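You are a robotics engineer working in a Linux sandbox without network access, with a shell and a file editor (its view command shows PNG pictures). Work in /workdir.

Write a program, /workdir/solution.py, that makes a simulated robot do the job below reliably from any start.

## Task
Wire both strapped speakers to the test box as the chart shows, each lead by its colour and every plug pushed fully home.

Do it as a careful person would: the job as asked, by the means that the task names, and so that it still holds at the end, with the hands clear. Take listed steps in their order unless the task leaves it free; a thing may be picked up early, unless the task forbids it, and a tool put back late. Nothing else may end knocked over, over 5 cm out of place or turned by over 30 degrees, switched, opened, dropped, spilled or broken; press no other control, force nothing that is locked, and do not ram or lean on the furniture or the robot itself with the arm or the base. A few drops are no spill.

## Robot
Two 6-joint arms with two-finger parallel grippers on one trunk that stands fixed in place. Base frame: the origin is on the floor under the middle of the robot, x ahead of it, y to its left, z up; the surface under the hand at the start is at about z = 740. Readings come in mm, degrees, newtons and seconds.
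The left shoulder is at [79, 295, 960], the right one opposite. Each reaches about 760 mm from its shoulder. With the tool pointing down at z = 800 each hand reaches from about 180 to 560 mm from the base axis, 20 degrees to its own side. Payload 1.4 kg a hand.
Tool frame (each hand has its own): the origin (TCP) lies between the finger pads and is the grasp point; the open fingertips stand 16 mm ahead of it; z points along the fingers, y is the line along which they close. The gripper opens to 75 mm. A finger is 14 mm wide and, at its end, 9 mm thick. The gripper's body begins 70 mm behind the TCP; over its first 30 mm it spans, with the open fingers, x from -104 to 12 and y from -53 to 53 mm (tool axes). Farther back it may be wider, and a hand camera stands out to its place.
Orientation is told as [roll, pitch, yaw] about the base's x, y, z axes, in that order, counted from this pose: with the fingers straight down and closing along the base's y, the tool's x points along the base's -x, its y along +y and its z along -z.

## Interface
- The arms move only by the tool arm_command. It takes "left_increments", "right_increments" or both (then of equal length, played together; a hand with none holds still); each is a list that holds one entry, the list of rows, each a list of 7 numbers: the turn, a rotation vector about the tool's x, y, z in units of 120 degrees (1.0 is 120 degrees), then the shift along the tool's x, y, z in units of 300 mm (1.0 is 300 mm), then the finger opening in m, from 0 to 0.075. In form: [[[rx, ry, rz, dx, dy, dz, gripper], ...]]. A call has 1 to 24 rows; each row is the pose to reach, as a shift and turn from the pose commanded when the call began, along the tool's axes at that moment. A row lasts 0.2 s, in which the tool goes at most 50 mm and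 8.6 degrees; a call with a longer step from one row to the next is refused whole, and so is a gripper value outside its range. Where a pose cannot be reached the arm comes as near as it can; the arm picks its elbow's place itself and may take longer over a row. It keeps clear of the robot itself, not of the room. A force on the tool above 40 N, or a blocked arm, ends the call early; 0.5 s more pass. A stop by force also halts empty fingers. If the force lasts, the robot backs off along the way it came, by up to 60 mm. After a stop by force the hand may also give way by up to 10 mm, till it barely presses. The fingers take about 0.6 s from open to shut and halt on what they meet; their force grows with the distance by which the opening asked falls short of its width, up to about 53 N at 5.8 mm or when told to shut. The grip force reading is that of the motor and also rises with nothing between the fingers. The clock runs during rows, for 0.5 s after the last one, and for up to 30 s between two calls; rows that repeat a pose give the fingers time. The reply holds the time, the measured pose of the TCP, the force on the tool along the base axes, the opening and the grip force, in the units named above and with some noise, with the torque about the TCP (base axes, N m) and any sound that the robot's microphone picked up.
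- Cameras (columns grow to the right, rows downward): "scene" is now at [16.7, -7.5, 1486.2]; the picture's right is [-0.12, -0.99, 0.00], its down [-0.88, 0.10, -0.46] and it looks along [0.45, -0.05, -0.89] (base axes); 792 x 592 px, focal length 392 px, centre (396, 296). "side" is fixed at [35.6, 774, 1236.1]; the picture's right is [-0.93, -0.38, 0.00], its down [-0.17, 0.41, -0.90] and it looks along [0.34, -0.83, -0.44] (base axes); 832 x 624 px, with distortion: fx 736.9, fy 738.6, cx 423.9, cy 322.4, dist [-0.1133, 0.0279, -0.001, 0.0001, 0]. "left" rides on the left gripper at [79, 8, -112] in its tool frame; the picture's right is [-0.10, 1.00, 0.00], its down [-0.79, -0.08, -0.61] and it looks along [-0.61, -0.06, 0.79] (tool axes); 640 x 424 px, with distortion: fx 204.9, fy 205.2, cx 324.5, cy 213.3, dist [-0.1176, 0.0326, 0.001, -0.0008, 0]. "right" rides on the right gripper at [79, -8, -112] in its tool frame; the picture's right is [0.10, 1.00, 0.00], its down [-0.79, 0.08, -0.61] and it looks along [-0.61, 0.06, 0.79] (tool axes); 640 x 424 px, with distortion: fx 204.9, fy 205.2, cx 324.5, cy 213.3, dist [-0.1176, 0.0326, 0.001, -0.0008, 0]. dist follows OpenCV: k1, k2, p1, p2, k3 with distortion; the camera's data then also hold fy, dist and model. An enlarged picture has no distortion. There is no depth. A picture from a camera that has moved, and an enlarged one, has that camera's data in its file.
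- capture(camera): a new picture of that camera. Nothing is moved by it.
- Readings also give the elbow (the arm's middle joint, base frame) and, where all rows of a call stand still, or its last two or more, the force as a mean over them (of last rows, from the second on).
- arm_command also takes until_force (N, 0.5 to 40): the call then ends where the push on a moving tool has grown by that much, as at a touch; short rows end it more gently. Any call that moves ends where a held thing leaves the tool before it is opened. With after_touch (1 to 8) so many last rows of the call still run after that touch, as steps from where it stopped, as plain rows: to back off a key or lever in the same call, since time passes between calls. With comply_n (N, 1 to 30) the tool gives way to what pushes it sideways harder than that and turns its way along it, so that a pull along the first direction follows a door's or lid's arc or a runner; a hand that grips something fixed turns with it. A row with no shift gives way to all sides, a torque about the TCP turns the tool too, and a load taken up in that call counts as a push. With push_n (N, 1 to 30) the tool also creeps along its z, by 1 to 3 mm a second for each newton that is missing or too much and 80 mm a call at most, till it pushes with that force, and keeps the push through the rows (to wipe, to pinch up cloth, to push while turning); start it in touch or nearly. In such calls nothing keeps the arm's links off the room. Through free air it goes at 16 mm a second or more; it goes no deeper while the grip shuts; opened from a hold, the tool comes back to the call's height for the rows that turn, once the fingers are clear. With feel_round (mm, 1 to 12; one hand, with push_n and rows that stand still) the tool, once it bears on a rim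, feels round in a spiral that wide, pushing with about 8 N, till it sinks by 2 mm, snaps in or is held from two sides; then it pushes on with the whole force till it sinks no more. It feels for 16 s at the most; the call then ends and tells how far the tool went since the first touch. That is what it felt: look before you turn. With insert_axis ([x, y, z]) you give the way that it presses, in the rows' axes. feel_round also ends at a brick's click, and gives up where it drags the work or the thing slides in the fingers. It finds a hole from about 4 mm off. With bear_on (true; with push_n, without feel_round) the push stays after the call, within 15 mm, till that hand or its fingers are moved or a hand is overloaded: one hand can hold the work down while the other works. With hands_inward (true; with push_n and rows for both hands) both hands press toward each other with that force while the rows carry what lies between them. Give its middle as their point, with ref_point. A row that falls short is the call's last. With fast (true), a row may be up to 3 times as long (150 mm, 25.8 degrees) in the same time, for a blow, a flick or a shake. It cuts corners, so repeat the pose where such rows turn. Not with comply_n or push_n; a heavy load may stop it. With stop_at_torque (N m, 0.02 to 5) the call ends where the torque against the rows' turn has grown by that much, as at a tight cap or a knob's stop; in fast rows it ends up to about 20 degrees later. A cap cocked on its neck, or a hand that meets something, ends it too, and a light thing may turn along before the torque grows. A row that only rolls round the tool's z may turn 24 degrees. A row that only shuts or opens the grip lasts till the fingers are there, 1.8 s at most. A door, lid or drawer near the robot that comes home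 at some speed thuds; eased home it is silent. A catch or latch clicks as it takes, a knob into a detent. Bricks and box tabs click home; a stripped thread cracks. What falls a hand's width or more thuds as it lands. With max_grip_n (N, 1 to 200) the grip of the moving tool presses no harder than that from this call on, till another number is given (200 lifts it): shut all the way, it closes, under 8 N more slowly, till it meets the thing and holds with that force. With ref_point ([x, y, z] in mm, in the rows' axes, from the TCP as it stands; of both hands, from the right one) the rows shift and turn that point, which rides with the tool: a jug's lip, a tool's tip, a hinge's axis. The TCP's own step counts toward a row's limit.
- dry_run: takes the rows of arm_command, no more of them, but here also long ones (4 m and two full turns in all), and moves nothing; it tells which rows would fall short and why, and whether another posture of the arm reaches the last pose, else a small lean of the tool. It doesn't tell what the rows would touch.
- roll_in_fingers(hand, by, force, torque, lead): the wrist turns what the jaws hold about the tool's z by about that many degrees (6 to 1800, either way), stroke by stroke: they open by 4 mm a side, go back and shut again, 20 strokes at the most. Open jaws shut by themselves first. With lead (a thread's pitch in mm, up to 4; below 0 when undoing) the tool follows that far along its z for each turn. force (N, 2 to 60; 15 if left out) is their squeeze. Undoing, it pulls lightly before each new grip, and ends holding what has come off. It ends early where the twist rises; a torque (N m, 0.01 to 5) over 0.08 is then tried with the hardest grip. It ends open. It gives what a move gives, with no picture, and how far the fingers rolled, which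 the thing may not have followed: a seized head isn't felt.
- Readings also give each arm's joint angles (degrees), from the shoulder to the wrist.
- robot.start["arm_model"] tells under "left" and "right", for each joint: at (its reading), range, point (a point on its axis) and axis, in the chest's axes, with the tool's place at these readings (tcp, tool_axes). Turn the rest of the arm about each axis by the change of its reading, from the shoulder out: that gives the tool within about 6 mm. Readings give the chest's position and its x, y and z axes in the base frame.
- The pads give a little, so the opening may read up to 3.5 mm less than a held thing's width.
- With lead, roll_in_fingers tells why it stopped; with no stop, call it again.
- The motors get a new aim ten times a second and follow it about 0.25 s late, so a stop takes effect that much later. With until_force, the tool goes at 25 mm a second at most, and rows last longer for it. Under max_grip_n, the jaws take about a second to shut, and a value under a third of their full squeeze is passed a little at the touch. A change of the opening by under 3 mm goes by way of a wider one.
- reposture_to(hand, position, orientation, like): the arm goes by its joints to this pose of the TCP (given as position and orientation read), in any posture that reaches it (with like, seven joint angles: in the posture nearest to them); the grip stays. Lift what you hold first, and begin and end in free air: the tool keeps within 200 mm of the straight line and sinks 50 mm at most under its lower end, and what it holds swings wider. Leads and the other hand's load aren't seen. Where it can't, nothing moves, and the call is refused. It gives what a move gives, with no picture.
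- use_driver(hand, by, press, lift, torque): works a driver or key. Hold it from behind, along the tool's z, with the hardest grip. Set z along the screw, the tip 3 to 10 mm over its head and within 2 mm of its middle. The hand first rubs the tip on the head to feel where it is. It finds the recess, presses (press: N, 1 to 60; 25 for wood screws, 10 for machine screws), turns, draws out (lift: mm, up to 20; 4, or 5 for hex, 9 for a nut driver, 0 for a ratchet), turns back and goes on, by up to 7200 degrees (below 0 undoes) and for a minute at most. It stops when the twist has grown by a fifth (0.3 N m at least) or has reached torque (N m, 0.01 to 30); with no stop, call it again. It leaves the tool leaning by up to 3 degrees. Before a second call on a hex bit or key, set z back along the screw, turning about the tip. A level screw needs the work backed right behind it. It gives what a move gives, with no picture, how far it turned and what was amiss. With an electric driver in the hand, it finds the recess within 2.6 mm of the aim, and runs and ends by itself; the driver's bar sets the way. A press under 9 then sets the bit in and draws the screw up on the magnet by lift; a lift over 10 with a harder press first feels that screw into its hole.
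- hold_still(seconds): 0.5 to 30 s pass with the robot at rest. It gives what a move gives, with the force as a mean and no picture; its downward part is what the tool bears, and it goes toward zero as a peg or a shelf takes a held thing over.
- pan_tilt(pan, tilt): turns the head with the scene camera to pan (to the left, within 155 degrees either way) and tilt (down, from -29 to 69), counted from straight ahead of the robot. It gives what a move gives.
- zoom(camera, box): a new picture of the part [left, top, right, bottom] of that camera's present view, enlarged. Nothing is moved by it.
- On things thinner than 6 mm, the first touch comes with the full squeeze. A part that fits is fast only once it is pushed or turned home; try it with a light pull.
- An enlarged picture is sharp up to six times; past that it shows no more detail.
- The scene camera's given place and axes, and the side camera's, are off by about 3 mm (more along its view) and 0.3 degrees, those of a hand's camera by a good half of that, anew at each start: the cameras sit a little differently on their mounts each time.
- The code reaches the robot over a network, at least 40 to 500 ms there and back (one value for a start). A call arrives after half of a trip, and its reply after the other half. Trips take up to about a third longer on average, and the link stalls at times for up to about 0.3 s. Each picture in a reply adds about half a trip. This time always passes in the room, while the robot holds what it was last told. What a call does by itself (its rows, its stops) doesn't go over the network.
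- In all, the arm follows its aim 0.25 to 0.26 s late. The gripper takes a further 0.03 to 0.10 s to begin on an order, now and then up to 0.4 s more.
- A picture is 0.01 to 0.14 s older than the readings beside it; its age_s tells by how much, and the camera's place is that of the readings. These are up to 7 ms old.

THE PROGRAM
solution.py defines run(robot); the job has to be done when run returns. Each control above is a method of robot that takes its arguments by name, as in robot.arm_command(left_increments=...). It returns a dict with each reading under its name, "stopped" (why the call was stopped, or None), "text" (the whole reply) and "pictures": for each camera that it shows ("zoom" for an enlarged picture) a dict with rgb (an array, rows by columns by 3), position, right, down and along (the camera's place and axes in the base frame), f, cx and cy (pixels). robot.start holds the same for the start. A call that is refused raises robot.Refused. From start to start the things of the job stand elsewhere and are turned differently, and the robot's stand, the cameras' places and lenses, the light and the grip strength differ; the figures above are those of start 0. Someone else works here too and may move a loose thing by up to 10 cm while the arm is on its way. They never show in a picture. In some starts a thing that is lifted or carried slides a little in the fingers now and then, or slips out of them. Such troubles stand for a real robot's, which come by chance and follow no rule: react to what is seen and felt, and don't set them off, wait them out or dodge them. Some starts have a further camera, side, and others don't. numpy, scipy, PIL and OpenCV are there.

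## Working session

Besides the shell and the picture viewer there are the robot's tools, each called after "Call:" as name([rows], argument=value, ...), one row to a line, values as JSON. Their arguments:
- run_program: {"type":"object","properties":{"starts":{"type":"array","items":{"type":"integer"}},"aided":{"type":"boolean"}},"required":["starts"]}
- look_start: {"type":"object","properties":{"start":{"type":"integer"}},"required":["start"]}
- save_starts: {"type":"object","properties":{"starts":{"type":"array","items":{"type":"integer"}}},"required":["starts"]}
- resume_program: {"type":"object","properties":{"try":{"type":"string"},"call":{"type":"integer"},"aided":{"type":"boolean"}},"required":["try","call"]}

Start 0 reads:
time_s: 0.0
left_position: [331.7, 215.7, 998.1]
left_orientation: [-0.3, -0.5, -0.1]
left_ft_force: [-0.8, 0.4, 0.2]
left_ft_torque: [0.03, -0.03, -0.01]
left_width: 75.2
left_gripper_force: 0.1
left_joint angles: [14.9, 11.6, 0.0, 87.7, 80.2, 89.8, 14.8]
left_elbow: [130.4, 278.7, 1219.7]
right_position: [263.5, -76.1, 1026.0]
right_orientation: [0.1, -0.7, 0.3]
right_ft_force: [-0.4, -0.1, -0.8]
right_ft_torque: [-0.01, -0.02, -0.03]
right_width: 74.9
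right_gripper_force: 0.1
right_joint angles: [42.4, 14.1, 0.0, 78.1, 87.3, 90.4, 42.1]
right_elbow: [124.8, -241.0, 1216.8]
chest position: [-0.0, -0.0, 959.9]
chest axes: [[1.0, 0.0, 0.0], [0.0, 1.0, 0.0], [0.0, 0.0, 1.0]]
head pan, tilt: [-6.8, 62.9]
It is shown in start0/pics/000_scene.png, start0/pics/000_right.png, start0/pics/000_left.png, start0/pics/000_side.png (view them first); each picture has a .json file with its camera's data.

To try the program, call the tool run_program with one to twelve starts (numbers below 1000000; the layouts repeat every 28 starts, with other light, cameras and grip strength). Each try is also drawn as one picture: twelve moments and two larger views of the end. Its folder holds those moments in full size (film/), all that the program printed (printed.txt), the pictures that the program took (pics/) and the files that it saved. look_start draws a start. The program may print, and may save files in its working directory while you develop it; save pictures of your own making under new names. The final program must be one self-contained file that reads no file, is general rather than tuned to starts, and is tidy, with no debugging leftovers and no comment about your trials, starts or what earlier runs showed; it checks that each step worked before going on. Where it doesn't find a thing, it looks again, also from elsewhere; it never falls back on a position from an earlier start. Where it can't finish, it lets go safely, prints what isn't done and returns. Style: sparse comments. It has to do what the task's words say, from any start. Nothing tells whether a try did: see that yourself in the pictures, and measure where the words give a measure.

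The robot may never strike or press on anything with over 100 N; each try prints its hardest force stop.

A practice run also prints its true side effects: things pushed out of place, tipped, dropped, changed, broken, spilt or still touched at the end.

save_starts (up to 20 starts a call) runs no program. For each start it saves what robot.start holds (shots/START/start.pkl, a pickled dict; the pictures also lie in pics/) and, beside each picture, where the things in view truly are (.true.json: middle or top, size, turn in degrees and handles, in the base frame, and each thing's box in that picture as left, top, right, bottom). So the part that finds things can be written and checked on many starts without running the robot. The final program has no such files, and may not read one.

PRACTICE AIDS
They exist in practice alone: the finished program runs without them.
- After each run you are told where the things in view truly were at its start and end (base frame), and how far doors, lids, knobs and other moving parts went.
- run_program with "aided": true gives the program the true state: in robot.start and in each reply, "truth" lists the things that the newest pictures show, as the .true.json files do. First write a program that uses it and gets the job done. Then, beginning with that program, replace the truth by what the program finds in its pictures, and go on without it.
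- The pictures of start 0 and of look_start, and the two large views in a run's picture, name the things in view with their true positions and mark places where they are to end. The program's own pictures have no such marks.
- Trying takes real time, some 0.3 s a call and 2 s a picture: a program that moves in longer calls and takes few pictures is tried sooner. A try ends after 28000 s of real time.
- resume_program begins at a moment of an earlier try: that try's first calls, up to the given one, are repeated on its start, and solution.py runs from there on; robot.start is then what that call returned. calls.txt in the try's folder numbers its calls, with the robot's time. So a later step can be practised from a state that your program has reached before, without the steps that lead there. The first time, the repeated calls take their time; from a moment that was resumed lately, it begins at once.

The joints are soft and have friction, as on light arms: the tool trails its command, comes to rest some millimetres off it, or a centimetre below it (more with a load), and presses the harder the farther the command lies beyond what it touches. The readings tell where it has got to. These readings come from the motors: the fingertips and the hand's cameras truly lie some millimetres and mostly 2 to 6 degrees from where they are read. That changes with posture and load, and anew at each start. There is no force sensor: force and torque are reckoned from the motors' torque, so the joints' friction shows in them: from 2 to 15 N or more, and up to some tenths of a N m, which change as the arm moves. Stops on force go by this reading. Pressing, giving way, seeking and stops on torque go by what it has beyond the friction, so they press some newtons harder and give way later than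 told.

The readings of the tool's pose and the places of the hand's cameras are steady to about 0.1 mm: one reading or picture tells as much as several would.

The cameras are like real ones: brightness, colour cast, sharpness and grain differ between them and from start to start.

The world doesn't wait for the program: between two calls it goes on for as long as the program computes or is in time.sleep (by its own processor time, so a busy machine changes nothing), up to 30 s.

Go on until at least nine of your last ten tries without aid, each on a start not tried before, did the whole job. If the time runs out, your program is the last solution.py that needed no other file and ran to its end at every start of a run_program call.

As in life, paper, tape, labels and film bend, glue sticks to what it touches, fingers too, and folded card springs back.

```bash
cd /workdir; ls -laR . | head -50; cat start0/pics/*.json; nproc; free -g; python3 -c "import cv2, scipy, numpy, sys; print(cv2.__version__, scipy.__version__, numpy.__version__, sys.version)"; pip list 2>/dev/null
```

```text
.:
total 16
drwxr-xr-x  4 agent agent 4096 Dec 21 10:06 .
drwxr-xr-x 22 root  root  4096 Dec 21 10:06 ..
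drwxr-xr-x  2 agent agent 4096 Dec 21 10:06 pics
drwxr-xr-x  3 agent agent 4096 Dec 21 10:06 start0

./pics:
total 8
drwxr-xr-x 2 agent agent 4096 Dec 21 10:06 .
drwxr-xr-x 4 agent agent 4096 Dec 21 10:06 ..

./start0:
total 12
drwxr-xr-x 3 agent agent 4096 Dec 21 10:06 .
drwxr-xr-x 4 agent agent 4096 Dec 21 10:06 ..
drwxr-xr-x 2 agent agent 4096 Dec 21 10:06 pics

./start0/pics:
total 1876
drwxr-xr-x 2 agent agent   4096 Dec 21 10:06 .
drwxr-xr-x 3 agent agent   4096 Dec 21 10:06 ..
-rw-r--r-- 1 agent agent    275 Jan  1  1970 000_left.json
-rw-r--r-- 1 agent agent 334449 Jan  1  1970 000_left.png
-rw-r--r-- 1 agent agent    274 Jan  1  1970 000_right.json
-rw-r--r-- 1 agent agent 330173 Jan  1  1970 000_right.png
-rw-r--r-- 1 agent agent    192 Jan  1  1970 000_scene.json
-rw-r--r-- 1 agent agent 580830 Jan  1  1970 000_scene.png
-rw-r--r-- 1 agent agent    272 Jan  1  1970 000_side.json
-rw-r--r-- 1 agent agent 646446 Jan  1  1970 000_side.png
{"position": [252.2, 224.3, 1110.2], "right": [0.098, 0.9952, -0.0041], "down": [0.7821, -0.0744, 0.6187], "along": [0.6154, -0.0638, -0.7856], "f": 204.9, "cx": 324.5, "cy": 213.3, "fy": 205.2, "dist": [-0.1176, 0.0326, 0.001, -0.0008, 0], "model": "radial", "age_s": 0.023}{"position": [183.5, -84.0, 1136.7], "right": [-0.1037, 0.9946, 0.0012], "down": [0.7794, 0.0805, 0.6213], "along": [0.6179, 0.0654, -0.7836], "f": 204.9, "cx": 324.5, "cy": 213.3, "fy": 205.2, "dist": [-0.1176, 0.0326, 0.001, -0.0008, 0], "model": "radial", "age_s": 0.027}{"position": [16.7, -7.5, 1486.2], "right": [-0.1179, -0.993, 0.0], "down": [-0.8842, 0.105, -0.4552], "along": [0.452, -0.0537, -0.8904], "f": 391.8, "cx": 396.0, "cy": 296.0, "age_s": 0.039}{"position": [35.6, 774.0, 1236.1], "right": [-0.926, -0.3776, 0.0], "down": [-0.1659, 0.4069, -0.8983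], "along": [0.3392, -0.8318, -0.4395], "f": 736.9, "cx": 423.9, "cy": 322.4, "fy": 738.6, "dist": [-0.1133, 0.0279, -0.001, 0.0001, 0], "model": "radial", "age_s": 0.06}2
               total        used        free      shared  buff/cache   available
Mem:               3           0           3           0           0           3
Swap:              0           0           0
4.12.0 1.16.1 2.3.5 3.13.15 (main, Aug  5 2026, 12:25:43) [GCC 15.3.0]
```

View /workdir/start0/pics/000_scene.png

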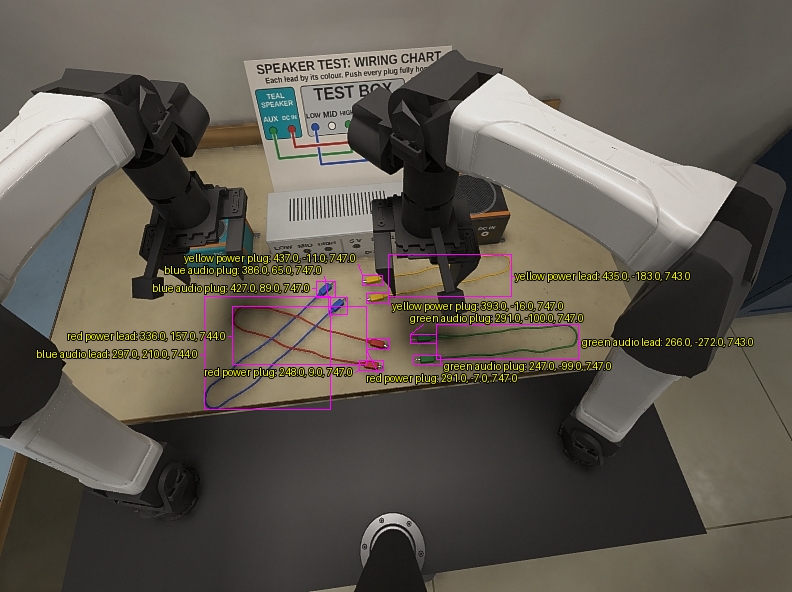

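View /workdir/start0/pics/000_right.png

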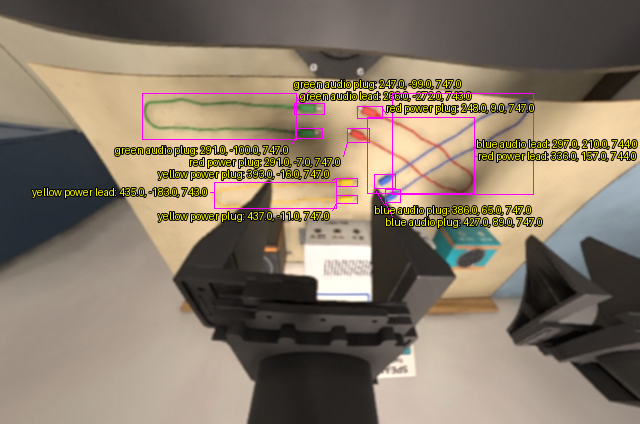

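View /workdir/start0/pics/000_left.png

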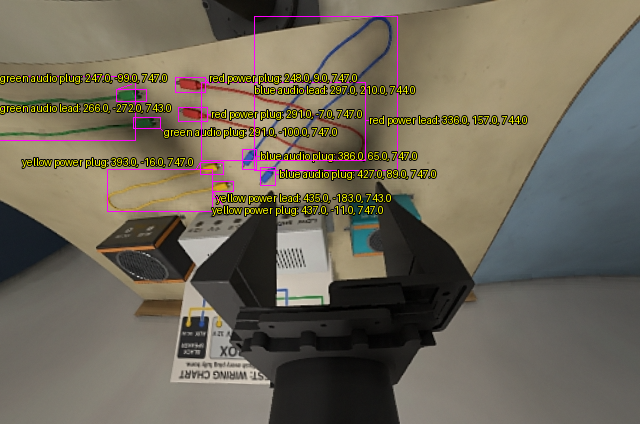

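View /workdir/start0/pics/000_side.png

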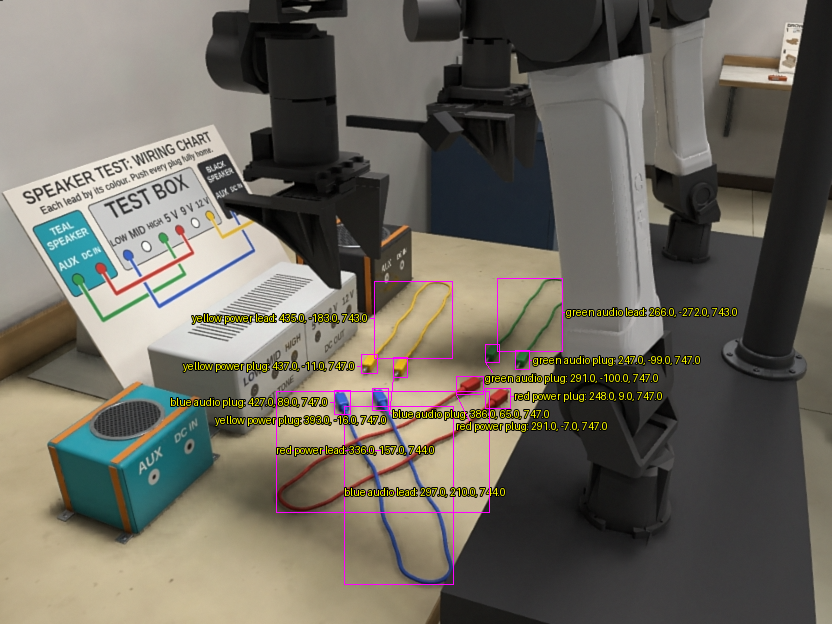

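Call:
save_starts(starts=[0,1,2,3,4,5,6,7,8,9,10,11,12,13,14,15,16,17,18,19])

```text
shots/0: start.pkl, pics/000_scene.true.json, pics/000_right.true.json, pics/000_left.true.json, pics/000_side.true.json
shots/1: start.pkl, pics/000_scene.true.json, pics/000_right.true.json, pics/000_left.true.json, pics/000_side.true.json
shots/2: start.pkl, pics/000_scene.true.json, pics/000_right.true.json, pics/000_left.true.json, pics/000_side.true.json
shots/3: start.pkl, pics/000_scene.true.json, pics/000_right.true.json, pics/000_left.true.json, pics/000_side.true.json
shots/4: start.pkl, pics/000_scene.true.json, pics/000_right.true.json, pics/000_left.true.json, pics/000_side.true.json
shots/5: start.pkl, pics/000_scene.true.json, pics/000_right.true.json, pics/000_left.true.json, pics/000_side.true.json
shots/6: start.pkl, pics/000_scene.true.json, pics/000_right.true.json, pics/000_left.true.json, pics/000_side.true.json
shots/7: start.pkl, pics/000_scene.true.json, pics/000_right.true.json, pics/000_left.true.json, pics/000_side.true.json
shots/8: start.pkl, pics/000_scene.true.json, pics/000_right.true.json, pics/000_left.true.json, pics/000_side.true.json
shots/9: start.pkl, pics/000_scene.true.json, pics/000_right.true.json, pics/000_left.true.json, pics/000_side.true.json
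shots/10: start.pkl, pics/000_scene.true.json, pics/000_right.true.json, pics/000_left.true.json, pics/000_side.true.json
shots/11: start.pkl, pics/000_scene.true.json, pics/000_right.true.json, pics/000_left.true.json, pics/000_side.true.json
shots/12: start.pkl, pics/000_scene.true.json, pics/000_right.true.json, pics/000_left.true.json, pics/000_side.true.json
shots/13: start.pkl, pics/000_scene.true.json, pics/000_right.true.json, pics/000_left.true.json, pics/000_side.true.json
shots/14: start.pkl, pics/000_scene.true.json, pics/000_right.true.json, pics/000_left.true.json, pics/000_side.true.json
shots/15: start.pkl, pics/000_scene.true.json, pics/000_right.true.json, pics/000_left.true.json, pics/000_side.true.json
shots/16: start.pkl, pics/000_scene.true.json, pics/000_right.true.json, pics/000_left.true.json, pics/000_side.true.json
shots/17: start.pkl, pics/000_scene.true.json, pics/000_right.true.json, pics/000_left.true.json, pics/000_side.true.json
shots/18: start.pkl, pics/000_scene.true.json, pics/000_right.true.json, pics/000_left.true.json, pics/000_side.true.json
shots/19: start.pkl, pics/000_scene.true.json, pics/000_right.true.json, pics/000_left.true.json, pics/000_side.true.json
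```

Call:
save_starts(starts=[20,21,22,23,24,25,26,27,28,29,30,31,56,57])

```text
shots/20: start.pkl, pics/000_scene.true.json, pics/000_right.true.json, pics/000_left.true.json, pics/000_side.true.json
shots/21: start.pkl, pics/000_scene.true.json, pics/000_right.true.json, pics/000_left.true.json, pics/000_side.true.json
shots/22: start.pkl, pics/000_scene.true.json, pics/000_right.true.json, pics/000_left.true.json, pics/000_side.true.json
shots/23: start.pkl, pics/000_scene.true.json, pics/000_right.true.json, pics/000_left.true.json, pics/000_side.true.json
shots/24: start.pkl, pics/000_scene.true.json, pics/000_right.true.json, pics/000_left.true.json, pics/000_side.true.json
shots/25: start.pkl, pics/000_scene.true.json, pics/000_right.true.json, pics/000_left.true.json, pics/000_side.true.json
shots/26: start.pkl, pics/000_scene.true.json, pics/000_right.true.json, pics/000_left.true.json, pics/000_side.true.json
shots/27: start.pkl, pics/000_scene.true.json, pics/000_right.true.json, pics/000_left.true.json, pics/000_side.true.json
shots/28: start.pkl, pics/000_scene.true.json, pics/000_right.true.json, pics/000_left.true.json, pics/000_side.true.json
shots/29: start.pkl, pics/000_scene.true.json, pics/000_right.true.json, pics/000_left.true.json, pics/000_side.true.json
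shots/30: start.pkl, pics/000_scene.true.json, pics/000_right.true.json, pics/000_left.true.json, pics/000_side.true.json
shots/31: start.pkl, pics/000_scene.true.json, pics/000_right.true.json, pics/000_left.true.json, pics/000_side.true.json
shots/56: start.pkl, pics/000_scene.true.json, pics/000_right.true.json, pics/000_left.true.json, pics/000_side.true.json
shots/57: start.pkl, pics/000_scene.true.json, pics/000_right.true.json, pics/000_left.true.json, pics/000_side.true.json
```

```bash
cd /workdir; ls -R shots/0; cat shots/0/pics/000_scene.true.json; echo; cat shots/0/pics/000_side.true.json; python3 -c "
import pickle
d=pickle.load(open('shots/0/start.pkl','rb'))
for k,v in d.items():
    if k=='pictures':
        for c,p in v.items():
            print(c,{kk:(vv.shape if hasattr(vv,'shape') else vv) for kk,vv in p.items()})
    else: print(k,repr(v))
"
```

```text
shots/0:
pics
start.pkl

shots/0/pics:
000_left.json
000_left.png
000_left.true.json
000_right.json
000_right.png
000_right.true.json
000_scene.json
000_scene.png
000_scene.true.json
000_side.json
000_side.png
000_side.true.json
{"time_s": 0.0, "things": [{"name": "green audio lead", "centre": [266.0, -272.0, 743.0], "corners": [[291.0, -124.0, 747.0], [247.0, -123.0, 747.0], [249.0, -404.0, 742.0], [281.0, -407.0, 742.0]], "top_z": 747.0, "box": [436, 324, 578, 359]}, {"name": "green audio plug", "centre": [247.0, -99.0, 747.0], "size": [14.0, 14.0, 52.0], "yaw": -56.0, "tilt": 90, "foot_top_z": [740.0, 754.0], "box": [413, 355, 440, 364]}, {"name": "green audio plug", "centre": [291.0, -100.0, 747.0], "size": [14.0, 14.0, 52.0], "yaw": -56.0, "tilt": 90, "foot_top_z": [740.0, 754.0], "box": [410, 334, 436, 343]}, {"name": "blue audio lead", "centre": [297.0, 210.0, 744.0], "corners": [[228.0, 324.0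, 742.0], [202.0, 305.0, 742.0], [370.0, 83.0, 748.0], [411.0, 107.0, 747.0]], "top_z": 749.0, "box": [204, 296, 330, 409]}, {"name": "blue audio plug", "centre": [386.0, 65.0, 747.0], "size": [14.0, 14.0, 52.0], "yaw": -49.0, "tilt": 88, "foot_top_z": [739.0, 756.0], "box": [328, 297, 347, 314]}, {"name": "blue audio plug", "centre": [427.0, 89.0, 747.0], "size": [14.0, 14.0, 52.0], "yaw": 110.0, "tilt": 90, "foot_top_z": [740.0, 754.0], "box": [316, 281, 335, 297]}, {"name": "red power lead", "centre": [336.0, 157.0, 744.0], "corners": [[372.0, 281.0, 742.0], [254.0, 29.0, 747.0], [299.0, 13.0, 747.0], [407.0, 267.0, 742.0]], "top_z": 747.0, "box": [232, 306, 366, 364]}, {"name": "red power plug", "centre": [248.0, 9.0, 747.0], "size": [14.0, 14.0, 48.0], "yaw": -59.0, "tilt": 90, "foot_top_z": [740.0, 754.0], "box": [359, 360, 383, 370]}, {"name": "red power plug", "centre": [291.0, -7.0, 747.0], "size": [14.0, 14.0, 48.0], "yaw": 173.0, "tilt": 90, "foot_top_z": [740.0, 754.0], "box": [366, 338, 389, 349]}, {"name": "yellow power lead", "centre": [435.0, -183.0, 743.0], "corners": [[440.0, -33.0, 747.0], [396.0, -38.0, 747.0], [436.0, -315.0, 742.0], [467.0, -314.0, 742.0]], "top_z": 747.0, "box": [388, 254, 511, 296]}, {"name": "yellow power plug", "centre": [393.0, -16.0, 747.0], "size": [14.0, 14.0, 48.0], "yaw": 111.0, "tilt": 90, "foot_top_z": [740.0, 754.0], "box": [366, 293, 388, 303]}, {"name": "yellow power plug", "centre": [437.0, -11.0, 747.0], "size": [14.0, 14.0, 48.0], "yaw": 142.0, "tilt": 90, "foot_top_z": [740.0, 754.0], "box": [362, 275, 382, 285]}]}
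{"time_s": 0.0, "things": [{"name": "green audio lead", "centre": [266.0, -272.0, 743.0], "corners": [[291.0, -124.0, 747.0], [247.0, -123.0, 747.0], [249.0, -404.0, 742.0], [281.0, -407.0, 742.0]], "top_z": 747.0, "box": [497, 278, 562, 351]}, {"name": "green audio plug", "centre": [247.0, -99.0, 747.0], "size": [14.0, 14.0, 52.0], "yaw": -56.0, "tilt": 90, "foot_top_z": [740.0, 754.0], "box": [515, 350, 529, 369]}, {"name": "green audio plug", "centre": [291.0, -100.0, 747.0], "size": [14.0, 14.0, 52.0], "yaw": -56.0, "tilt": 90, "foot_top_z": [740.0, 754.0], "box": [485, 344, 499, 362]}, {"name": "blue audio lead", "centre": [297.0, 210.0, 744.0], "corners": [[228.0, 324.0, 742.0], [202.0, 305.0, 742.0], [370.0, 83.0, 748.0], [411.0, 107.0, 747.0]], "top_z": 749.0, "box": [344, 406, 453, 584]}, {"name": "blue audio plug", "centre": [386.0, 65.0, 747.0], "size": [14.0, 14.0, 52.0], "yaw": -49.0, "tilt": 88, "foot_top_z": [739.0, 756.0], "box": [372, 388, 388, 410]}, {"name": "blue audio plug", "centre": [427.0, 89.0, 747.0], "size": [14.0, 14.0, 52.0], "yaw": 110.0, "tilt": 90, "foot_top_z": [740.0, 754.0], "box": [334, 390, 350, 414]}, {"name": "red power lead", "centre": [336.0, 157.0, 744.0], "corners": [[372.0, 281.0, 742.0], [254.0, 29.0, 747.0], [299.0, 13.0, 747.0], [407.0, 267.0, 742.0]], "top_z": 747.0, "box": [276, 391, 489, 512]}, {"name": "red power plug", "centre": [248.0, 9.0, 747.0], "size": [14.0, 14.0, 48.0], "yaw": -59.0, "tilt": 90, "foot_top_z": [740.0, 754.0], "box": [485, 388, 510, 408]}, {"name": "red power plug", "centre": [291.0, -7.0, 747.0], "size": [14.0, 14.0, 48.0], "yaw": 173.0, "tilt": 90, "foot_top_z": [740.0, 754.0], "box": [456, 376, 483, 394]}, {"name": "yellow power lead", "centre": [435.0, -183.0, 743.0], "corners": [[440.0, -33.0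, 747.0], [396.0, -38.0, 747.0], [436.0, -315.0, 742.0], [467.0, -314.0, 742.0]], "top_z": 747.0, "box": [374, 281, 452, 358]}, {"name": "yellow power plug", "centre": [393.0, -16.0, 747.0], "size": [14.0, 14.0, 48.0], "yaw": 111.0, "tilt": 90, "foot_top_z": [740.0, 754.0], "box": [393, 357, 407, 377]}, {"name": "yellow power plug", "centre": [437.0, -11.0, 747.0], "size": [14.0, 14.0, 48.0], "yaw": 142.0, "tilt": 90, "foot_top_z": [740.0, 754.0], "box": [361, 354, 377, 373]}]}stopped None
text 'time_s: 0.0\nleft_position: [331.7, 215.7, 998.1]\nleft_orientation: [-0.3, -0.5, -0.1]\nleft_ft_force: [-0.8, 0.4, 0.2]\nleft_ft_torque: [0.03, -0.03, -0.01]\nleft_width: 75.2\nleft_gripper_force: 0.1\nleft_joint angles: [14.9, 11.6, 0.0, 87.7, 80.2, 89.8, 14.8]\nleft_elbow: [130.4, 278.7, 1219.7]\nright_position: [263.5, -76.1, 1026.0]\nright_orientation: [0.1, -0.7, 0.3]\nright_ft_force: [-0.4, -0.1, -0.8]\nright_ft_torque: [-0.01, -0.02, -0.03]\nright_width: 74.9\nright_gripper_force: 0.1\nright_joint angles: [42.4, 14.1, 0.0, 78.1, 87.3, 90.4, 42.1]\nright_elbow: [124.8, -241.0, 1216.8]\nchest position: [-0.0, -0.0, 959.9]\nchest axes: [[1.0, 0.0, 0.0], [0.0, 1.0, 0.0], [0.0, 0.0, 1.0]]\nhead pan, tilt: [-6.8, 62.9]'
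time_s 0.0
left_position [331.7, 215.7, 998.1]
left_orientation [-0.3, -0.5, -0.1]
left_ft_force [-0.8, 0.4, 0.2]
left_ft_torque [0.03, -0.03, -0.01]
left_width 75.2
left_gripper_force 0.1
left_joint angles [14.9, 11.6, 0.0, 87.7, 80.2, 89.8, 14.8]
left_elbow [130.4, 278.7, 1219.7]
right_position [263.5, -76.1, 1026.0]
right_orientation [0.1, -0.7, 0.3]
right_ft_force [-0.4, -0.1, -0.8]
right_ft_torque [-0.01, -0.02, -0.03]
right_width 74.9
right_gripper_force 0.1
right_joint angles [42.4, 14.1, 0.0, 78.1, 87.3, 90.4, 42.1]
right_elbow [124.8, -241.0, 1216.8]
chest position [-0.0, -0.0, 959.9]
chest axes [[1.0, 0.0, 0.0], [0.0, 1.0, 0.0], [0.0, 0.0, 1.0]]
head pan, tilt [-6.8, 62.9]
scene {'position': (3,), 'right': (3,), 'down': (3,), 'along': (3,), 'f': 391.8, 'cx': 396.0, 'cy': 296.0, 'age_s': 0.039, 'rgb': (592, 792, 3)}
right {'position': (3,), 'right': (3,), 'down': (3,), 'along': (3,), 'f': 204.9, 'cx': 324.5, 'cy': 213.3, 'fy': 205.2, 'dist': (5,), 'model': 'radial', 'age_s': 0.027, 'rgb': (424, 640, 3)}
left {'position': (3,), 'right': (3,), 'down': (3,), 'along': (3,), 'f': 204.9, 'cx': 324.5, 'cy': 213.3, 'fy': 205.2, 'dist': (5,), 'model': 'radial', 'age_s': 0.023, 'rgb': (424, 640, 3)}
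side {'position': (3,), 'right': (3,), 'down': (3,), 'along': (3,), 'f': 736.9, 'cx': 423.9, 'cy': 322.4, 'fy': 738.6, 'dist': (5,), 'model': 'radial', 'age_s': 0.06, 'rgb': (624, 832, 3)}
arm_model {'left': {'at': [14.87, 11.56, 0.0, 87.65, 80.24, 89.81, 14.79], 'range': [[-148.0, 173.0], [-88.0, 118.0], [0.0, 0.0], [2.0, 175.0], [-88.0, 88.0], [2.0, 178.0], [-118.0, 118.0]], 'point': [[60.0, 300.0, -40.9], [79.3, 294.8, 0.0], [79.3, 294.8, 0.0], [130.5, 281.3, 258.6], [373.5, 216.7, 278.6], [412.4, 206.4, 205.0], [374.5, 216.4, 169.3]], 'axis': [[0.0, 0.0, -1.0], [0.2567, 0.9665, 0.0], [0.0, 0.0, 0.0], [0.2567, 0.9665, 0.0], [0.2567, 0.9665, 0.0], [0.9665, -0.2566, 0.0094], [-0.0083, 0.0055, 1.0]], 'slides': [False, False, False, False, False, False, False], 'tcp': [331.6, 215.7, 38.0], 'tool_axes': [[-1.0, 0.0014, -0.0083], [0.0015, 1.0, -0.0055], [0.0083, -0.0055, -1.0]]}, 'right': {'at': [42.35, 14.1, 0.0, 78.06, 87.27, 90.38, 42.05], 'range': [[-148.0, 173.0], [-88.0, 118.0], [0.0, 0.0], [2.0, 175.0], [-88.0, 88.0], [2.0, 178.0], [-118.0, 118.0]], 'point': [[60.0, -300.0, -40.9], [74.8, -286.5, 0.0], [74.8, -286.5, 0.0], [122.3, -243.2, 256.0], [304.9, -76.7, 306.8], [334.6, -49.6, 233.2], [305.9, -76.2, 197.5]], 'axis': [[0.0, 0.0, 1.0], [-0.6737, 0.739, 0.0], [0.0, 0.0, 0.0], [-0.6737, 0.739, 0.0], [-0.6737, 0.739, 0.0], [-0.7389, -0.6737, -0.0099], [0.0119, 0.0017, -0.9999]], 'slides': [False, False, False, False, False, False, False], 'tcp': [263.4, -76.2, 66.0], 'tool_axes': [[-0.9999, -0.0052, -0.0119], [-0.0052, 1.0, 0.0017], [0.0119, 0.0017, -0.9999]]}}
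```

```bash
cd /workdir; mkdir -p viz; cat > mont.py <<'E'
import sys, cv2, numpy as np, pickle
def mont(ims, cols, w=None):
    if w: ims=[cv2.resize(i,(w,int(i.shape[0]*w/i.shape[1])),interpolation=cv2.INTER_AREA if w<i.shape[1] else cv2.INTER_CUBIC) for i in ims]
    H=max(i.shape[0] for i in ims);W=max(i.shape[1] for i in ims)
    rows=(len(ims)+cols-1)//cols
    out=np.zeros((H*rows,W*cols,3),np.uint8)
    for k,i in enumerate(ims):
        out[k//cols*H:k//cols*H+i.shape[0],k%cols*W:k%cols*W+i.shape[1]]=i
    return out
def lab(i,t):
    i=i.copy();cv2.putText(i,str(t),(5,20),0,0.6,(0,255,255),2);return i
E
python3 -c "
from mont import *
import os
for a in range(0,28,6):
    ims=[]
    for s in range(a,min(a+6,32)):
        d=pickle.load(open(f'shots/{s}/start.pkl','rb'))
        ims.append(lab(d['pictures']['scene']['rgb'][:,:,::-1],s))
    cv2.imwrite(f'viz/m{a}.png',mont(ims,3,660))
for s in list(range(32))+[56,57]:
    d=pickle.load(open(f'shots/{s}/start.pkl','rb'))
    p=d['pictures']
    print(s,list(p),d['left_position'],d['right_position'],d['chest position'],d['head pan, tilt'],p['scene']['position'],p['scene']['f'],p['left']['f'],p['right']['f'])
"
```

```text
0 ['scene', 'right', 'left', 'side'] [331.7, 215.7, 998.1] [263.5, -76.1, 1026.0] [-0.0, -0.0, 959.9] [-6.8, 62.9] [  16.7   -7.5 1486.2] 391.8 204.9 204.9
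1 ['scene', 'right', 'left', 'side'] [288.5, 165.8, 997.8] [268.8, -58.8, 998.1] [-0.1, -0.1, 960.0] [3.3, 63.9] [  15.9    3.5 1485.2] 382.1 204.9 204.9
2 ['scene', 'right', 'left', 'side'] [302.2, 150.1, 998.2] [307.4, -131.7, 997.7] [-0.0, -0.1, 960.0] [3.4, 60.4] [  20.1    4.  1489.1] 382.7 204.9 204.9
3 ['scene', 'right', 'left', 'side'] [284.3, 179.9, 997.1] [260.8, -88.0, 997.3] [0.1, 0.0, 960.2] [6.2, 63.7] [  16.     6.8 1485.5] 352.2 204.9 204.9
4 ['scene', 'right', 'left', 'side'] [291.6, 167.6, 997.7] [265.0, -61.7, 998.3] [0.0, -0.1, 959.9] [1.5, 57.6] [  23.3    1.8 1492.3] 340.6 204.9 204.9
5 ['scene', 'right', 'left', 'side'] [259.1, 95.3, 997.6] [281.9, -178.8, 997.8] [0.1, -0.2, 960.1] [-7.5, 62.6] [  17.    -8.3 1486.6] 382.7 204.9 204.9
6 ['scene', 'right', 'left', 'side'] [323.9, 230.3, 997.8] [263.4, -84.8, 997.7] [-0.1, -0.1, 960.1] [12.2, 64.0] [  14.5   13.1 1485.1] 362.4 204.9 204.9
7 ['scene', 'right', 'left', 'side'] [262.6, 73.4, 998.2] [282.8, -177.7, 997.4] [0.0, 0.1, 960.1] [-14.3, 65.7] [  12.   -14.8 1483.3] 385.7 204.9 204.9
8 ['scene', 'right', 'left', 'side'] [263.9, 65.7, 998.5] [301.9, -143.2, 998.4] [-0.0, -0.1, 959.9] [-3.6, 60.8] [  19.6   -4.1 1488.7] 327.1 204.9 204.9
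9 ['scene', 'right', 'left', 'side'] [259.7, 85.6, 997.7] [319.8, -230.8, 997.8] [0.0, 0.0, 960.1] [-9.1, 62.0] [  17.5  -10.2 1487.2] 337.6 204.9 204.9
10 ['scene', 'right', 'left', 'side'] [299.7, 146.9, 998.2] [262.6, -84.5, 1017.9] [0.0, 0.1, 959.9] [-2.3, 63.3] [  16.7   -2.5 1485.7] 335.4 204.9 204.9
11 ['scene', 'right', 'left', 'side'] [269.2, 45.1, 998.9] [294.7, -155.3, 997.9] [-0.0, -0.1, 960.1] [-11.4, 62.0] [  17.1  -12.7 1487.3] 372.9 204.9 204.9
12 ['scene', 'right', 'left', 'side'] [241.1, 125.2, 1032.0] [262.8, -79.3, 997.5] [-0.0, -0.1, 960.1] [14.3, 60.1] [  18.4   16.4 1489.4] 393.3 204.9 204.9
13 ['scene', 'right', 'left', 'side'] [319.0, 236.9, 996.9] [271.6, -47.3, 998.0] [-0.1, -0.1, 960.0] [5.5, 63.1] [  16.7    6.1 1486. ] 407.5 204.9 204.9
14 ['scene', 'right', 'left', 'side'] [269.1, 53.4, 998.1] [290.2, -166.1, 998.0] [-0.1, 0.2, 960.0] [-10.0, 62.9] [  16.3  -11.  1486.3] 301.7 204.9 204.9
15 ['scene', 'right', 'left', 'side'] [286.4, 171.4, 997.4] [264.2, -81.3, 998.3] [0.1, -0.0, 960.1] [9.0, 58.7] [  21.2   10.6 1491.1] 326.8 204.9 204.9
16 ['scene', 'right', 'left', 'side'] [301.7, 140.2, 1021.8] [294.6, -158.4, 998.2] [-0.0, 0.1, 960.0] [-6.2, 62.4] [  17.5   -6.9 1486.9] 312.7 204.9 204.9
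17 ['scene', 'right', 'left', 'side'] [297.0, 150.9, 998.2] [257.6, -87.2, 998.5] [0.1, 0.1, 960.2] [0.0, 66.2] [1.3200e+01 1.0000e-01 1.4828e+03] 349.7 204.9 204.9
18 ['scene', 'right', 'left', 'side'] [273.3, 36.1, 998.8] [282.2, -177.0, 1033.0] [-0.2, 0.2, 959.9] [-16.2, 60.5] [  17.5  -18.5 1489. ] 384.1 204.9 204.9
19 ['scene', 'right', 'left', 'side'] [274.9, 10.5, 999.4] [318.6, -233.2, 998.0] [-0.2, 0.2, 960.0] [-19.2, 63.1] [  13.5  -20.7 1486.1] 333.9 204.9 204.9
20 ['scene', 'right', 'left', 'side'] [261.2, 86.5, 1018.6] [304.4, -138.8, 998.3] [0.1, 0.1, 960.1] [-6.0, 59.9] [  20.5   -7.  1489.7] 403.4 204.9 204.9
21 ['scene', 'right', 'left', 'side'] [299.9, 152.5, 997.4] [265.6, -68.8, 997.9] [0.1, -0.1, 959.9] [1.1, 57.9] [2.300e+01 1.400e+00 1.492e+03] 369.1 204.9 204.9
22 ['scene', 'right', 'left', 'side'] [274.5, 189.5, 1025.3] [272.0, -24.3, 998.9] [0.0, -0.1, 960.0] [8.6, 62.5] [  17.     9.6 1486.7] 296.3 204.9 204.9
23 ['scene', 'right', 'left', 'side'] [315.1, 280.3, 997.4] [264.1, -77.1, 997.9] [-0.2, -0.1, 959.9] [9.6, 61.5] [  18.    10.8 1487.8] 309.9 204.9 204.9
24 ['scene', 'right', 'left', 'side'] [264.1, 457.9, 995.6] [256.0, -95.4, 1030.2] [0.0, -0.1, 960.0] [-9.2, 60.0] [  19.8  -10.6 1489.5] 295.4 204.9 204.9
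25 ['scene', 'right', 'left', 'side'] [271.9, 46.3, 998.1] [332.0, -214.1, 997.9] [0.0, -0.1, 960.1] [-13.2, 64.7] [  13.4  -13.9 1484.4] 400.0 204.9 204.9
26 ['scene', 'right', 'left', 'side'] [288.8, 164.7, 1031.2] [313.9, -119.9, 997.8] [-0.1, -0.1, 960.0] [7.4, 58.5] [  21.7    8.8 1491.4] 302.3 204.9 204.9
27 ['scene', 'right', 'left', 'side'] [259.9, 89.7, 997.0] [295.8, -153.7, 997.9] [0.1, 0.1, 960.0] [-6.4, 64.0] [  15.6   -6.9 1485.1] 309.7 204.9 204.9
28 ['scene', 'right', 'left', 'side'] [294.2, 158.6, 998.0] [313.4, -119.7, 998.1] [0.1, 0.0, 960.0] [-0.9, 61.6] [ 1.8800e+01 -1.0000e+00  1.4877e+03] 345.3 204.9 204.9
29 ['scene', 'right', 'left', 'side'] [329.5, 220.2, 998.0] [259.1, -92.7, 997.6] [-0.0, -0.0, 960.0] [10.9, 64.2] [  14.5   11.7 1484.8] 339.8 204.9 204.9
30 ['scene', 'right', 'left', 'side'] [255.4, 99.0, 1026.8] [259.9, -89.4, 996.8] [0.0, 0.0, 960.0] [-2.1, 60.6] [  19.8   -2.5 1488.8] 351.5 204.9 204.9
31 ['scene', 'right', 'left', 'side'] [277.9, 184.2, 1019.3] [269.4, -58.1, 997.8] [-0.1, -0.1, 959.9] [-0.3, 64.5] [ 1.5400e+01 -4.0000e-01  1.4846e+03] 309.2 204.9 204.9
56 ['scene', 'right', 'left', 'side'] [297.0, 158.8, 997.3] [261.6, -84.6, 1024.3] [-0.1, 0.1, 959.9] [-7.6, 63.0] [  16.7   -8.3 1486.2] 398.1 204.9 204.9
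57 ['scene', 'right', 'left', 'side'] [299.2, 144.7, 998.4] [266.3, -69.0, 997.8] [-0.0, 0.1, 960.1] [-0.4, 64.6] [ 1.5200e+01 -4.0000e-01  1.4844e+03] 368.2 204.9 204.9
```

View /workdir/viz/m0.png

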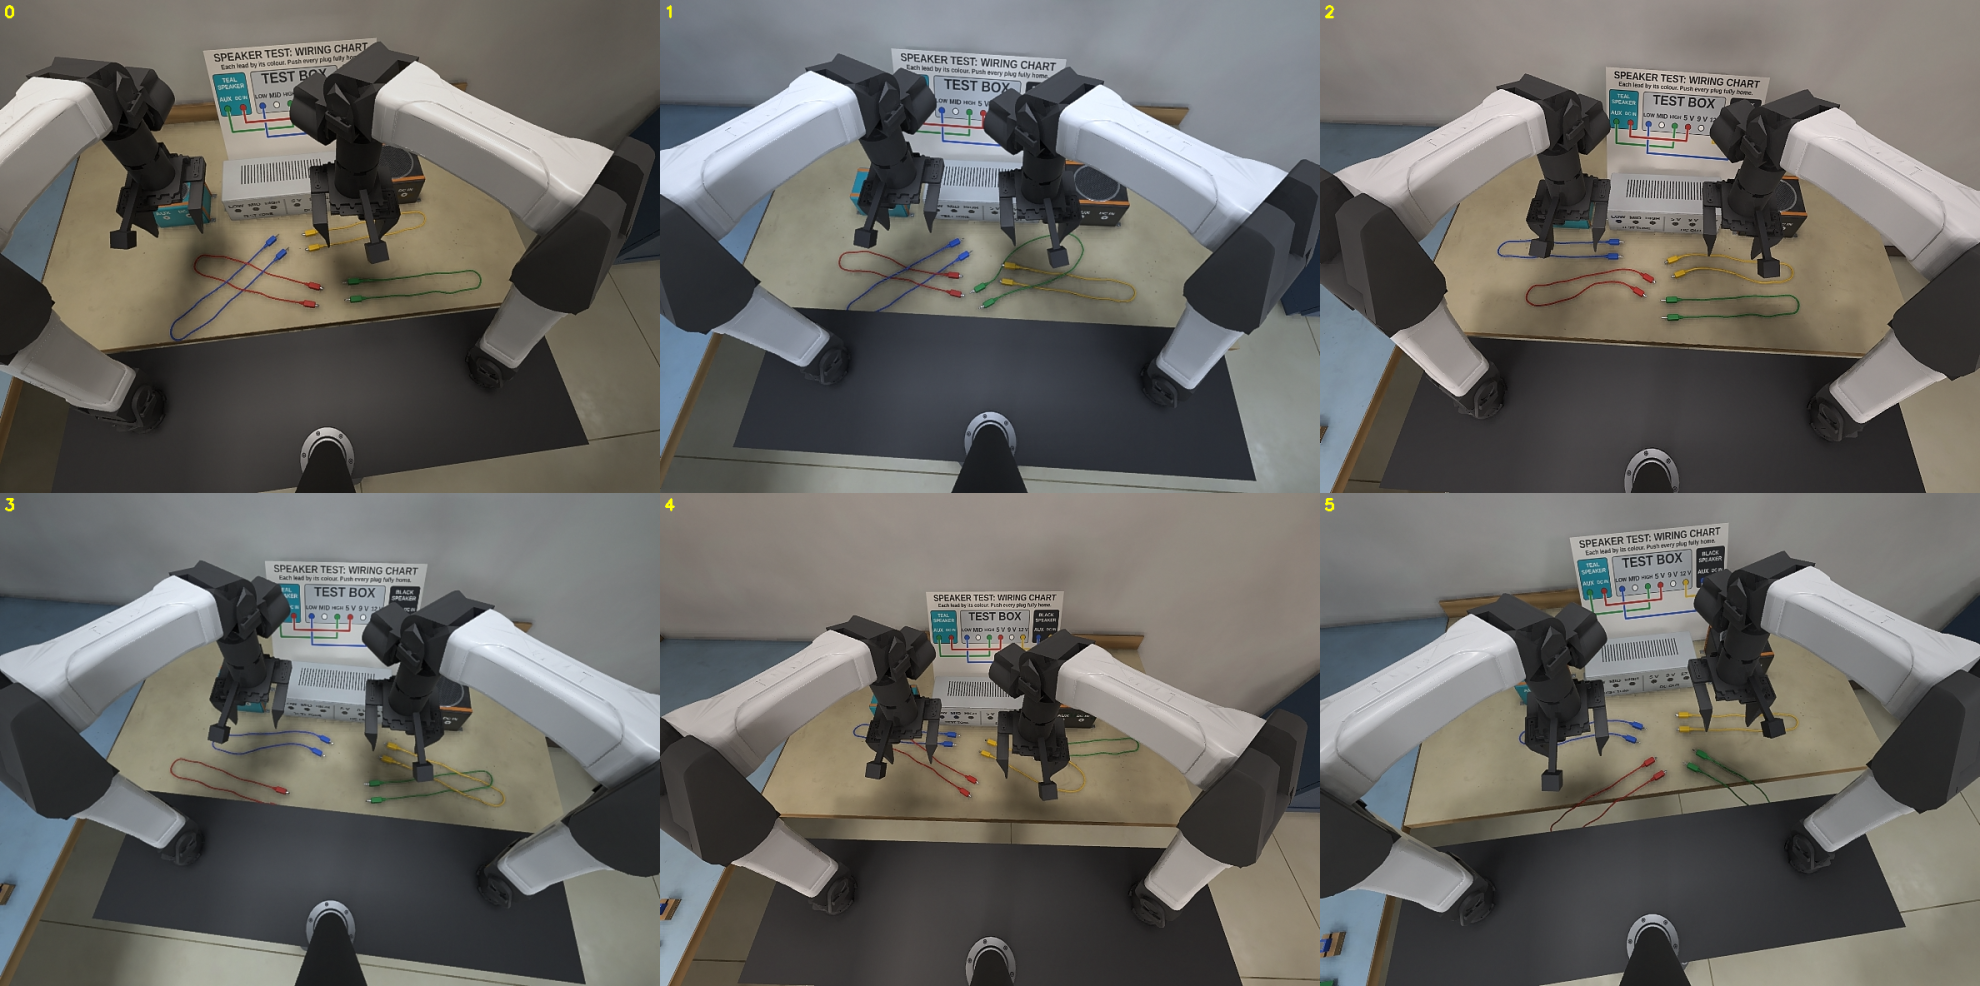

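View /workdir/viz/m6.png

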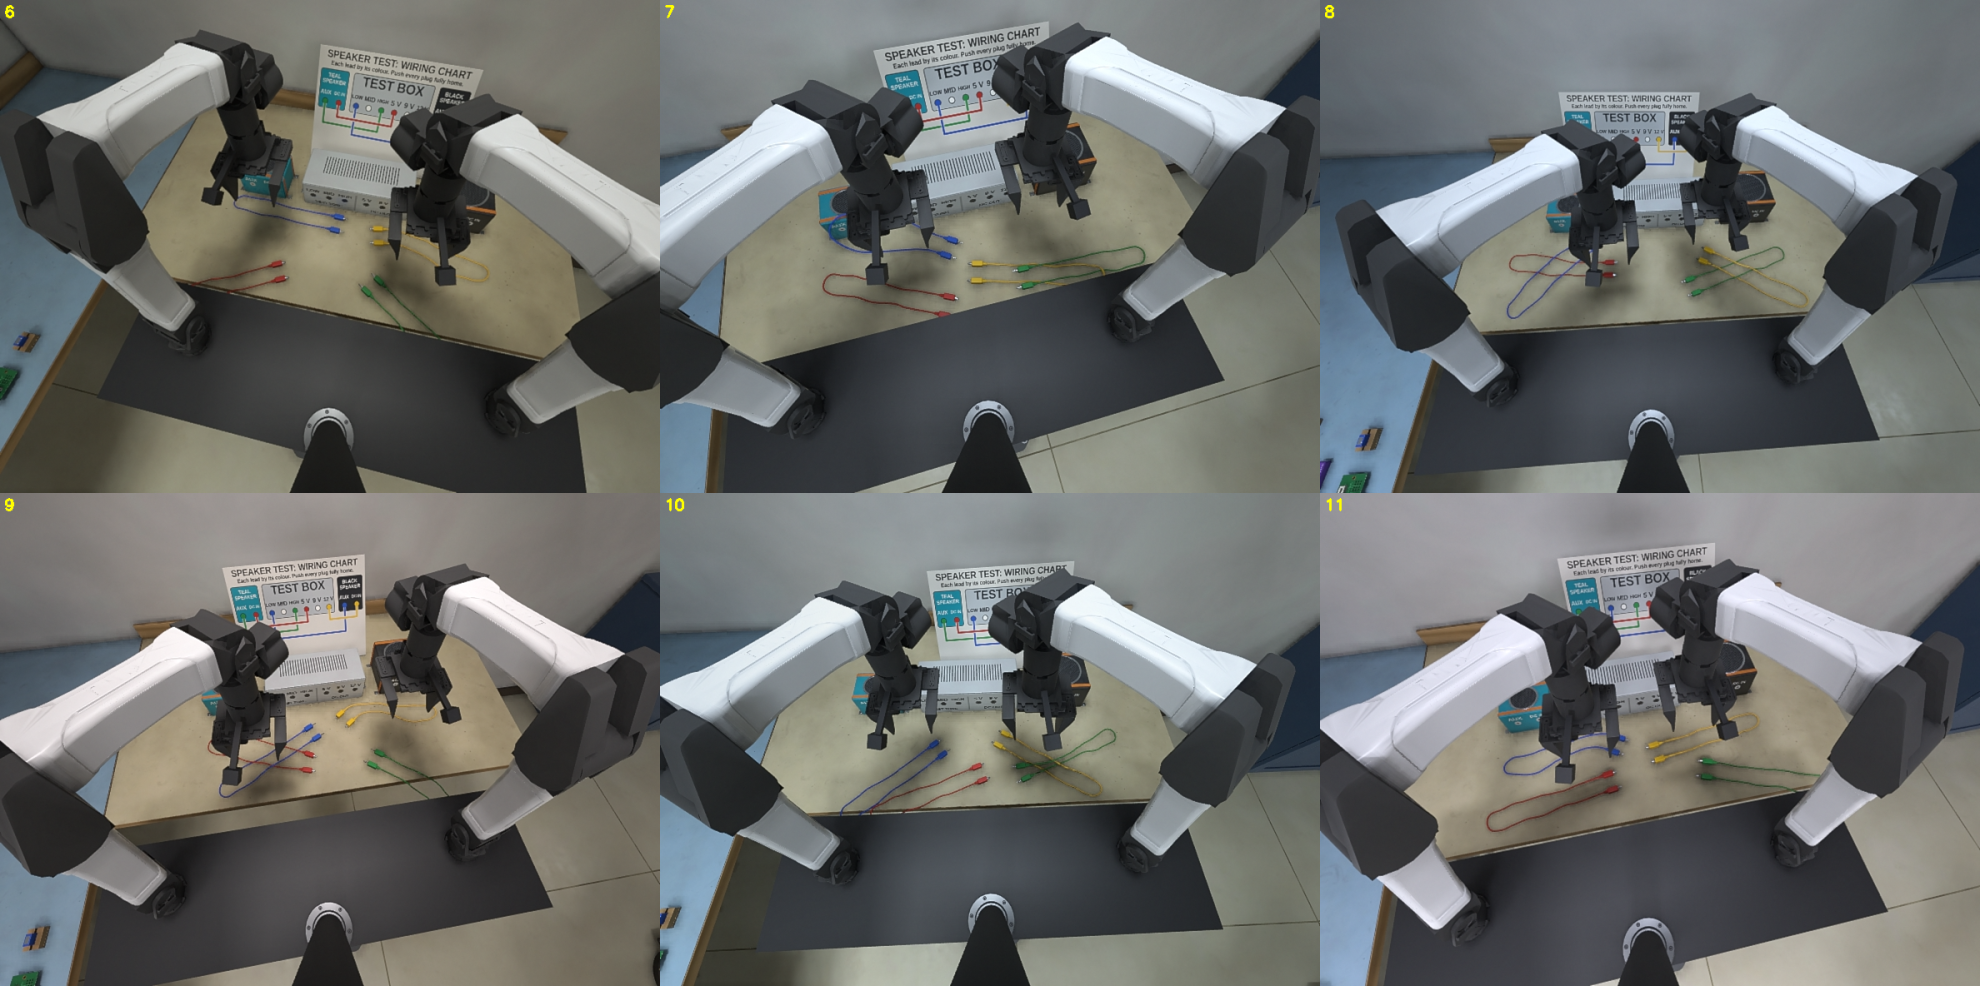

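```bash
cd /workdir; python3 -c "
from mont import *
import os,json
ims=[]
for s in range(28):
    d=pickle.load(open(f'shots/{s}/start.pkl','rb'))
    ims.append(lab(d['pictures']['side']['rgb'][:,:,::-1],s))
cv2.imwrite(f'viz/s0.png',mont(ims[:16],4,500))
cv2.imwrite(f'viz/s1.png',mont(ims[16:],4,500))
for s in list(range(32))+[56,57]:
    T={}
    for c in ['scene','left','right','side']:
        for t in json.load(open(f'shots/{s}/pics/000_{c}.true.json'))['things']:
            if 'lead' not in t['name']: T[(t['name'].split()[0],tuple(int(x) for x in t['centre']))]=1
    print(s,' '.join(f'{a[0]}{b}'.replace(' ','') for a,b in sorted(T)))
"
```

```text
0 b(386,65,747) b(427,89,747) g(247,-99,747) g(291,-100,747) r(248,9,747) r(291,-7,747) y(393,-16,747) y(437,-11,747)
1 b(344,87,747) b(379,113,747) g(222,20,747) g(259,44,747) r(242,99,747) r(289,109,747) y(278,-25,747) y(321,-29,747)
2 b(415,123,747) b(459,124,747) g(259,-33,747) g(302,-29,747) r(319,51,747) r(358,29,747) y(374,-51,747) y(414,-32,747)
3 b(342,77,747) b(382,60,747) g(226,-85,747) g(270,-78,747) r(182,166,747) r(225,157,747) y(342,-111,747) y(382,-124,747)
4 b(476,141,747) b(511,133,747) g(437,-139,747) g(481,-134,747) r(321,81,747) r(360,63,747) y(445,26,747) y(485,9,747)
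5 b(401,-5,747) b(439,-27,747) g(303,-148,747) g(336,-177,747) r(292,-62,747) r(332,-43,747) y(413,-148,747) y(457,-154,747)
6 b(425,85,747) b(469,82,747) g(269,-27,747) g(305,-53,747) r(253,194,747) r(292,215,747) y(411,-39,747) y(454,-30,747)
7 b(336,11,747) b(373,-14,747) g(211,-159,747) g(255,-162,747) r(191,45,747) r(231,26,747) y(253,-47,747) y(296,-58,747)
8 b(441,135,747) b(473,174,747) g(271,-147,747) g(313,-134,747) r(342,101,747) r(383,98,747) y(369,-184,747) y(406,-206,747)
9 b(422,-37,747) b(460,-18,747) g(310,-178,747) g(343,-207,747) r(322,5,747) r(370,-7,747) y(457,-146,747) y(493,-119,747)
10 b(352,122,747) b(388,149,747) g(269,-108,747) g(307,-96,747) r(269,11,747) r(310,26,747) y(374,-38,747) y(411,-62,747)
11 b(387,5,747) b(425,-17,747) g(271,-212,747) g(313,-227,747) r(284,26,747) r(327,32,747) y(343,-107,747) y(386,-100,747)
12 b(442,66,747) b(480,88,747) g(304,-38,747) g(346,-32,747) r(327,213,747) r(366,234,747) y(409,-33,747) y(451,-30,747)
13 b(340,58,747) b(383,47,747) g(291,-111,747) g(335,-104,747) r(233,160,747) r(276,153,747) y(268,-10,747) y(311,-15,747)
14 b(391,-48,747) b(423,-17,747) g(275,-117,747) g(315,-136,747) r(245,44,747) r(287,30,747) y(408,-173,747) y(452,-176,747)
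15 b(448,160,747) b(491,151,747) g(312,16,747) g(351,37,747) r(308,153,747) r(351,161,747) y(474,-30,747) y(517,-31,747)
16 b(323,46,747) b(358,73,747) g(219,-149,747) g(257,-172,747) r(229,104,747) r(269,82,747) y(323,-99,747) y(366,-108,747)
17 b(365,207,747) b(408,202,747) g(209,-118,747) g(235,-140,747) r(261,20,747) r(297,46,747) w(695,72,873) y(360,-14,747) y(402,-29,747)
18 b(449,-21,747) b(490,-7,747) g(332,-293,747) g(368,-267,747) r(307,-5,747) r(351,-10,747) y(393,-175,747) y(436,-180,747)
19 b(418,-45,747) b(460,-58,747) g(261,-199,747) g(298,-224,747) r(312,-59,747) r(355,-68,747) y(416,-262,747) y(459,-254,747)
20 b(396,2,747) b(440,2,747) g(304,-87,747) g(348,-79,747) r(290,13,747) r(334,9,747) y(412,-80,747) y(443,-117,747)
21 b(416,207,747) b(452,182,747) g(322,-138,747) g(363,-119,747) r(389,102,747) r(433,103,747) y(471,85,747) y(513,99,747)
22 b(425,149,747) b(469,142,747) g(327,-10,747) g(363,-36,747) r(328,68,747) r(372,64,747) y(426,-4,747) y(465,-25,747)
23 b(448,100,747) b(491,109,747) g(321,-66,747) g(362,-82,747) r(346,266,747) r(390,269,747) y(407,-3,747) y(450,-13,747)
24 b(449,58,747) b(493,59,747) g(284,-114,747) g(328,-114,747) r(25,680,760) r(343,68,747) r(387,73,747) y(405,-8,747) y(441,-34,747)
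25 b(416,12,747) b(456,31,747) g(282,-147,747) g(324,-159,747) r(235,-58,747) r(278,-48,747) y(371,-105,747) y(415,-104,747)
26 b(456,196,747) b(495,216,747) g(324,-116,747) g(354,-114,747) r(307,61,747) r(351,56,747) y(467,75,747) y(509,64,747)
27 b(412,38,747) b(456,34,747) g(265,-138,747) g(308,-129,747) r(307,-49,747) r(344,-25,747) y(372,-158,747) y(416,-153,747)
28 b(386,65,747) b(427,89,747) g(247,-99,747) g(291,-100,747) r(248,9,747) r(291,-7,747) y(393,-16,747) y(437,-11,747)
29 b(344,87,747) b(379,113,747) g(222,20,747) g(259,44,747) r(242,99,747) r(289,109,747) w(701,75,873) y(278,-25,747) y(321,-29,747)
30 b(415,123,747) b(459,124,747) g(259,-33,747) g(302,-29,747) r(319,51,747) r(358,29,747) y(374,-51,747) y(414,-32,747)
31 b(342,77,747) b(382,60,747) g(226,-85,747) g(270,-78,747) r(182,166,747) r(225,157,747) y(342,-111,747) y(382,-124,747)
56 b(386,65,747) b(427,89,747) g(247,-99,747) g(291,-100,747) r(248,9,747) r(291,-7,747) y(393,-16,747) y(437,-11,747)
57 b(344,87,747) b(379,113,747) g(222,20,747) g(259,44,747) r(242,99,747) r(289,109,747) w(701,75,873) y(278,-25,747) y(321,-29,747)
```

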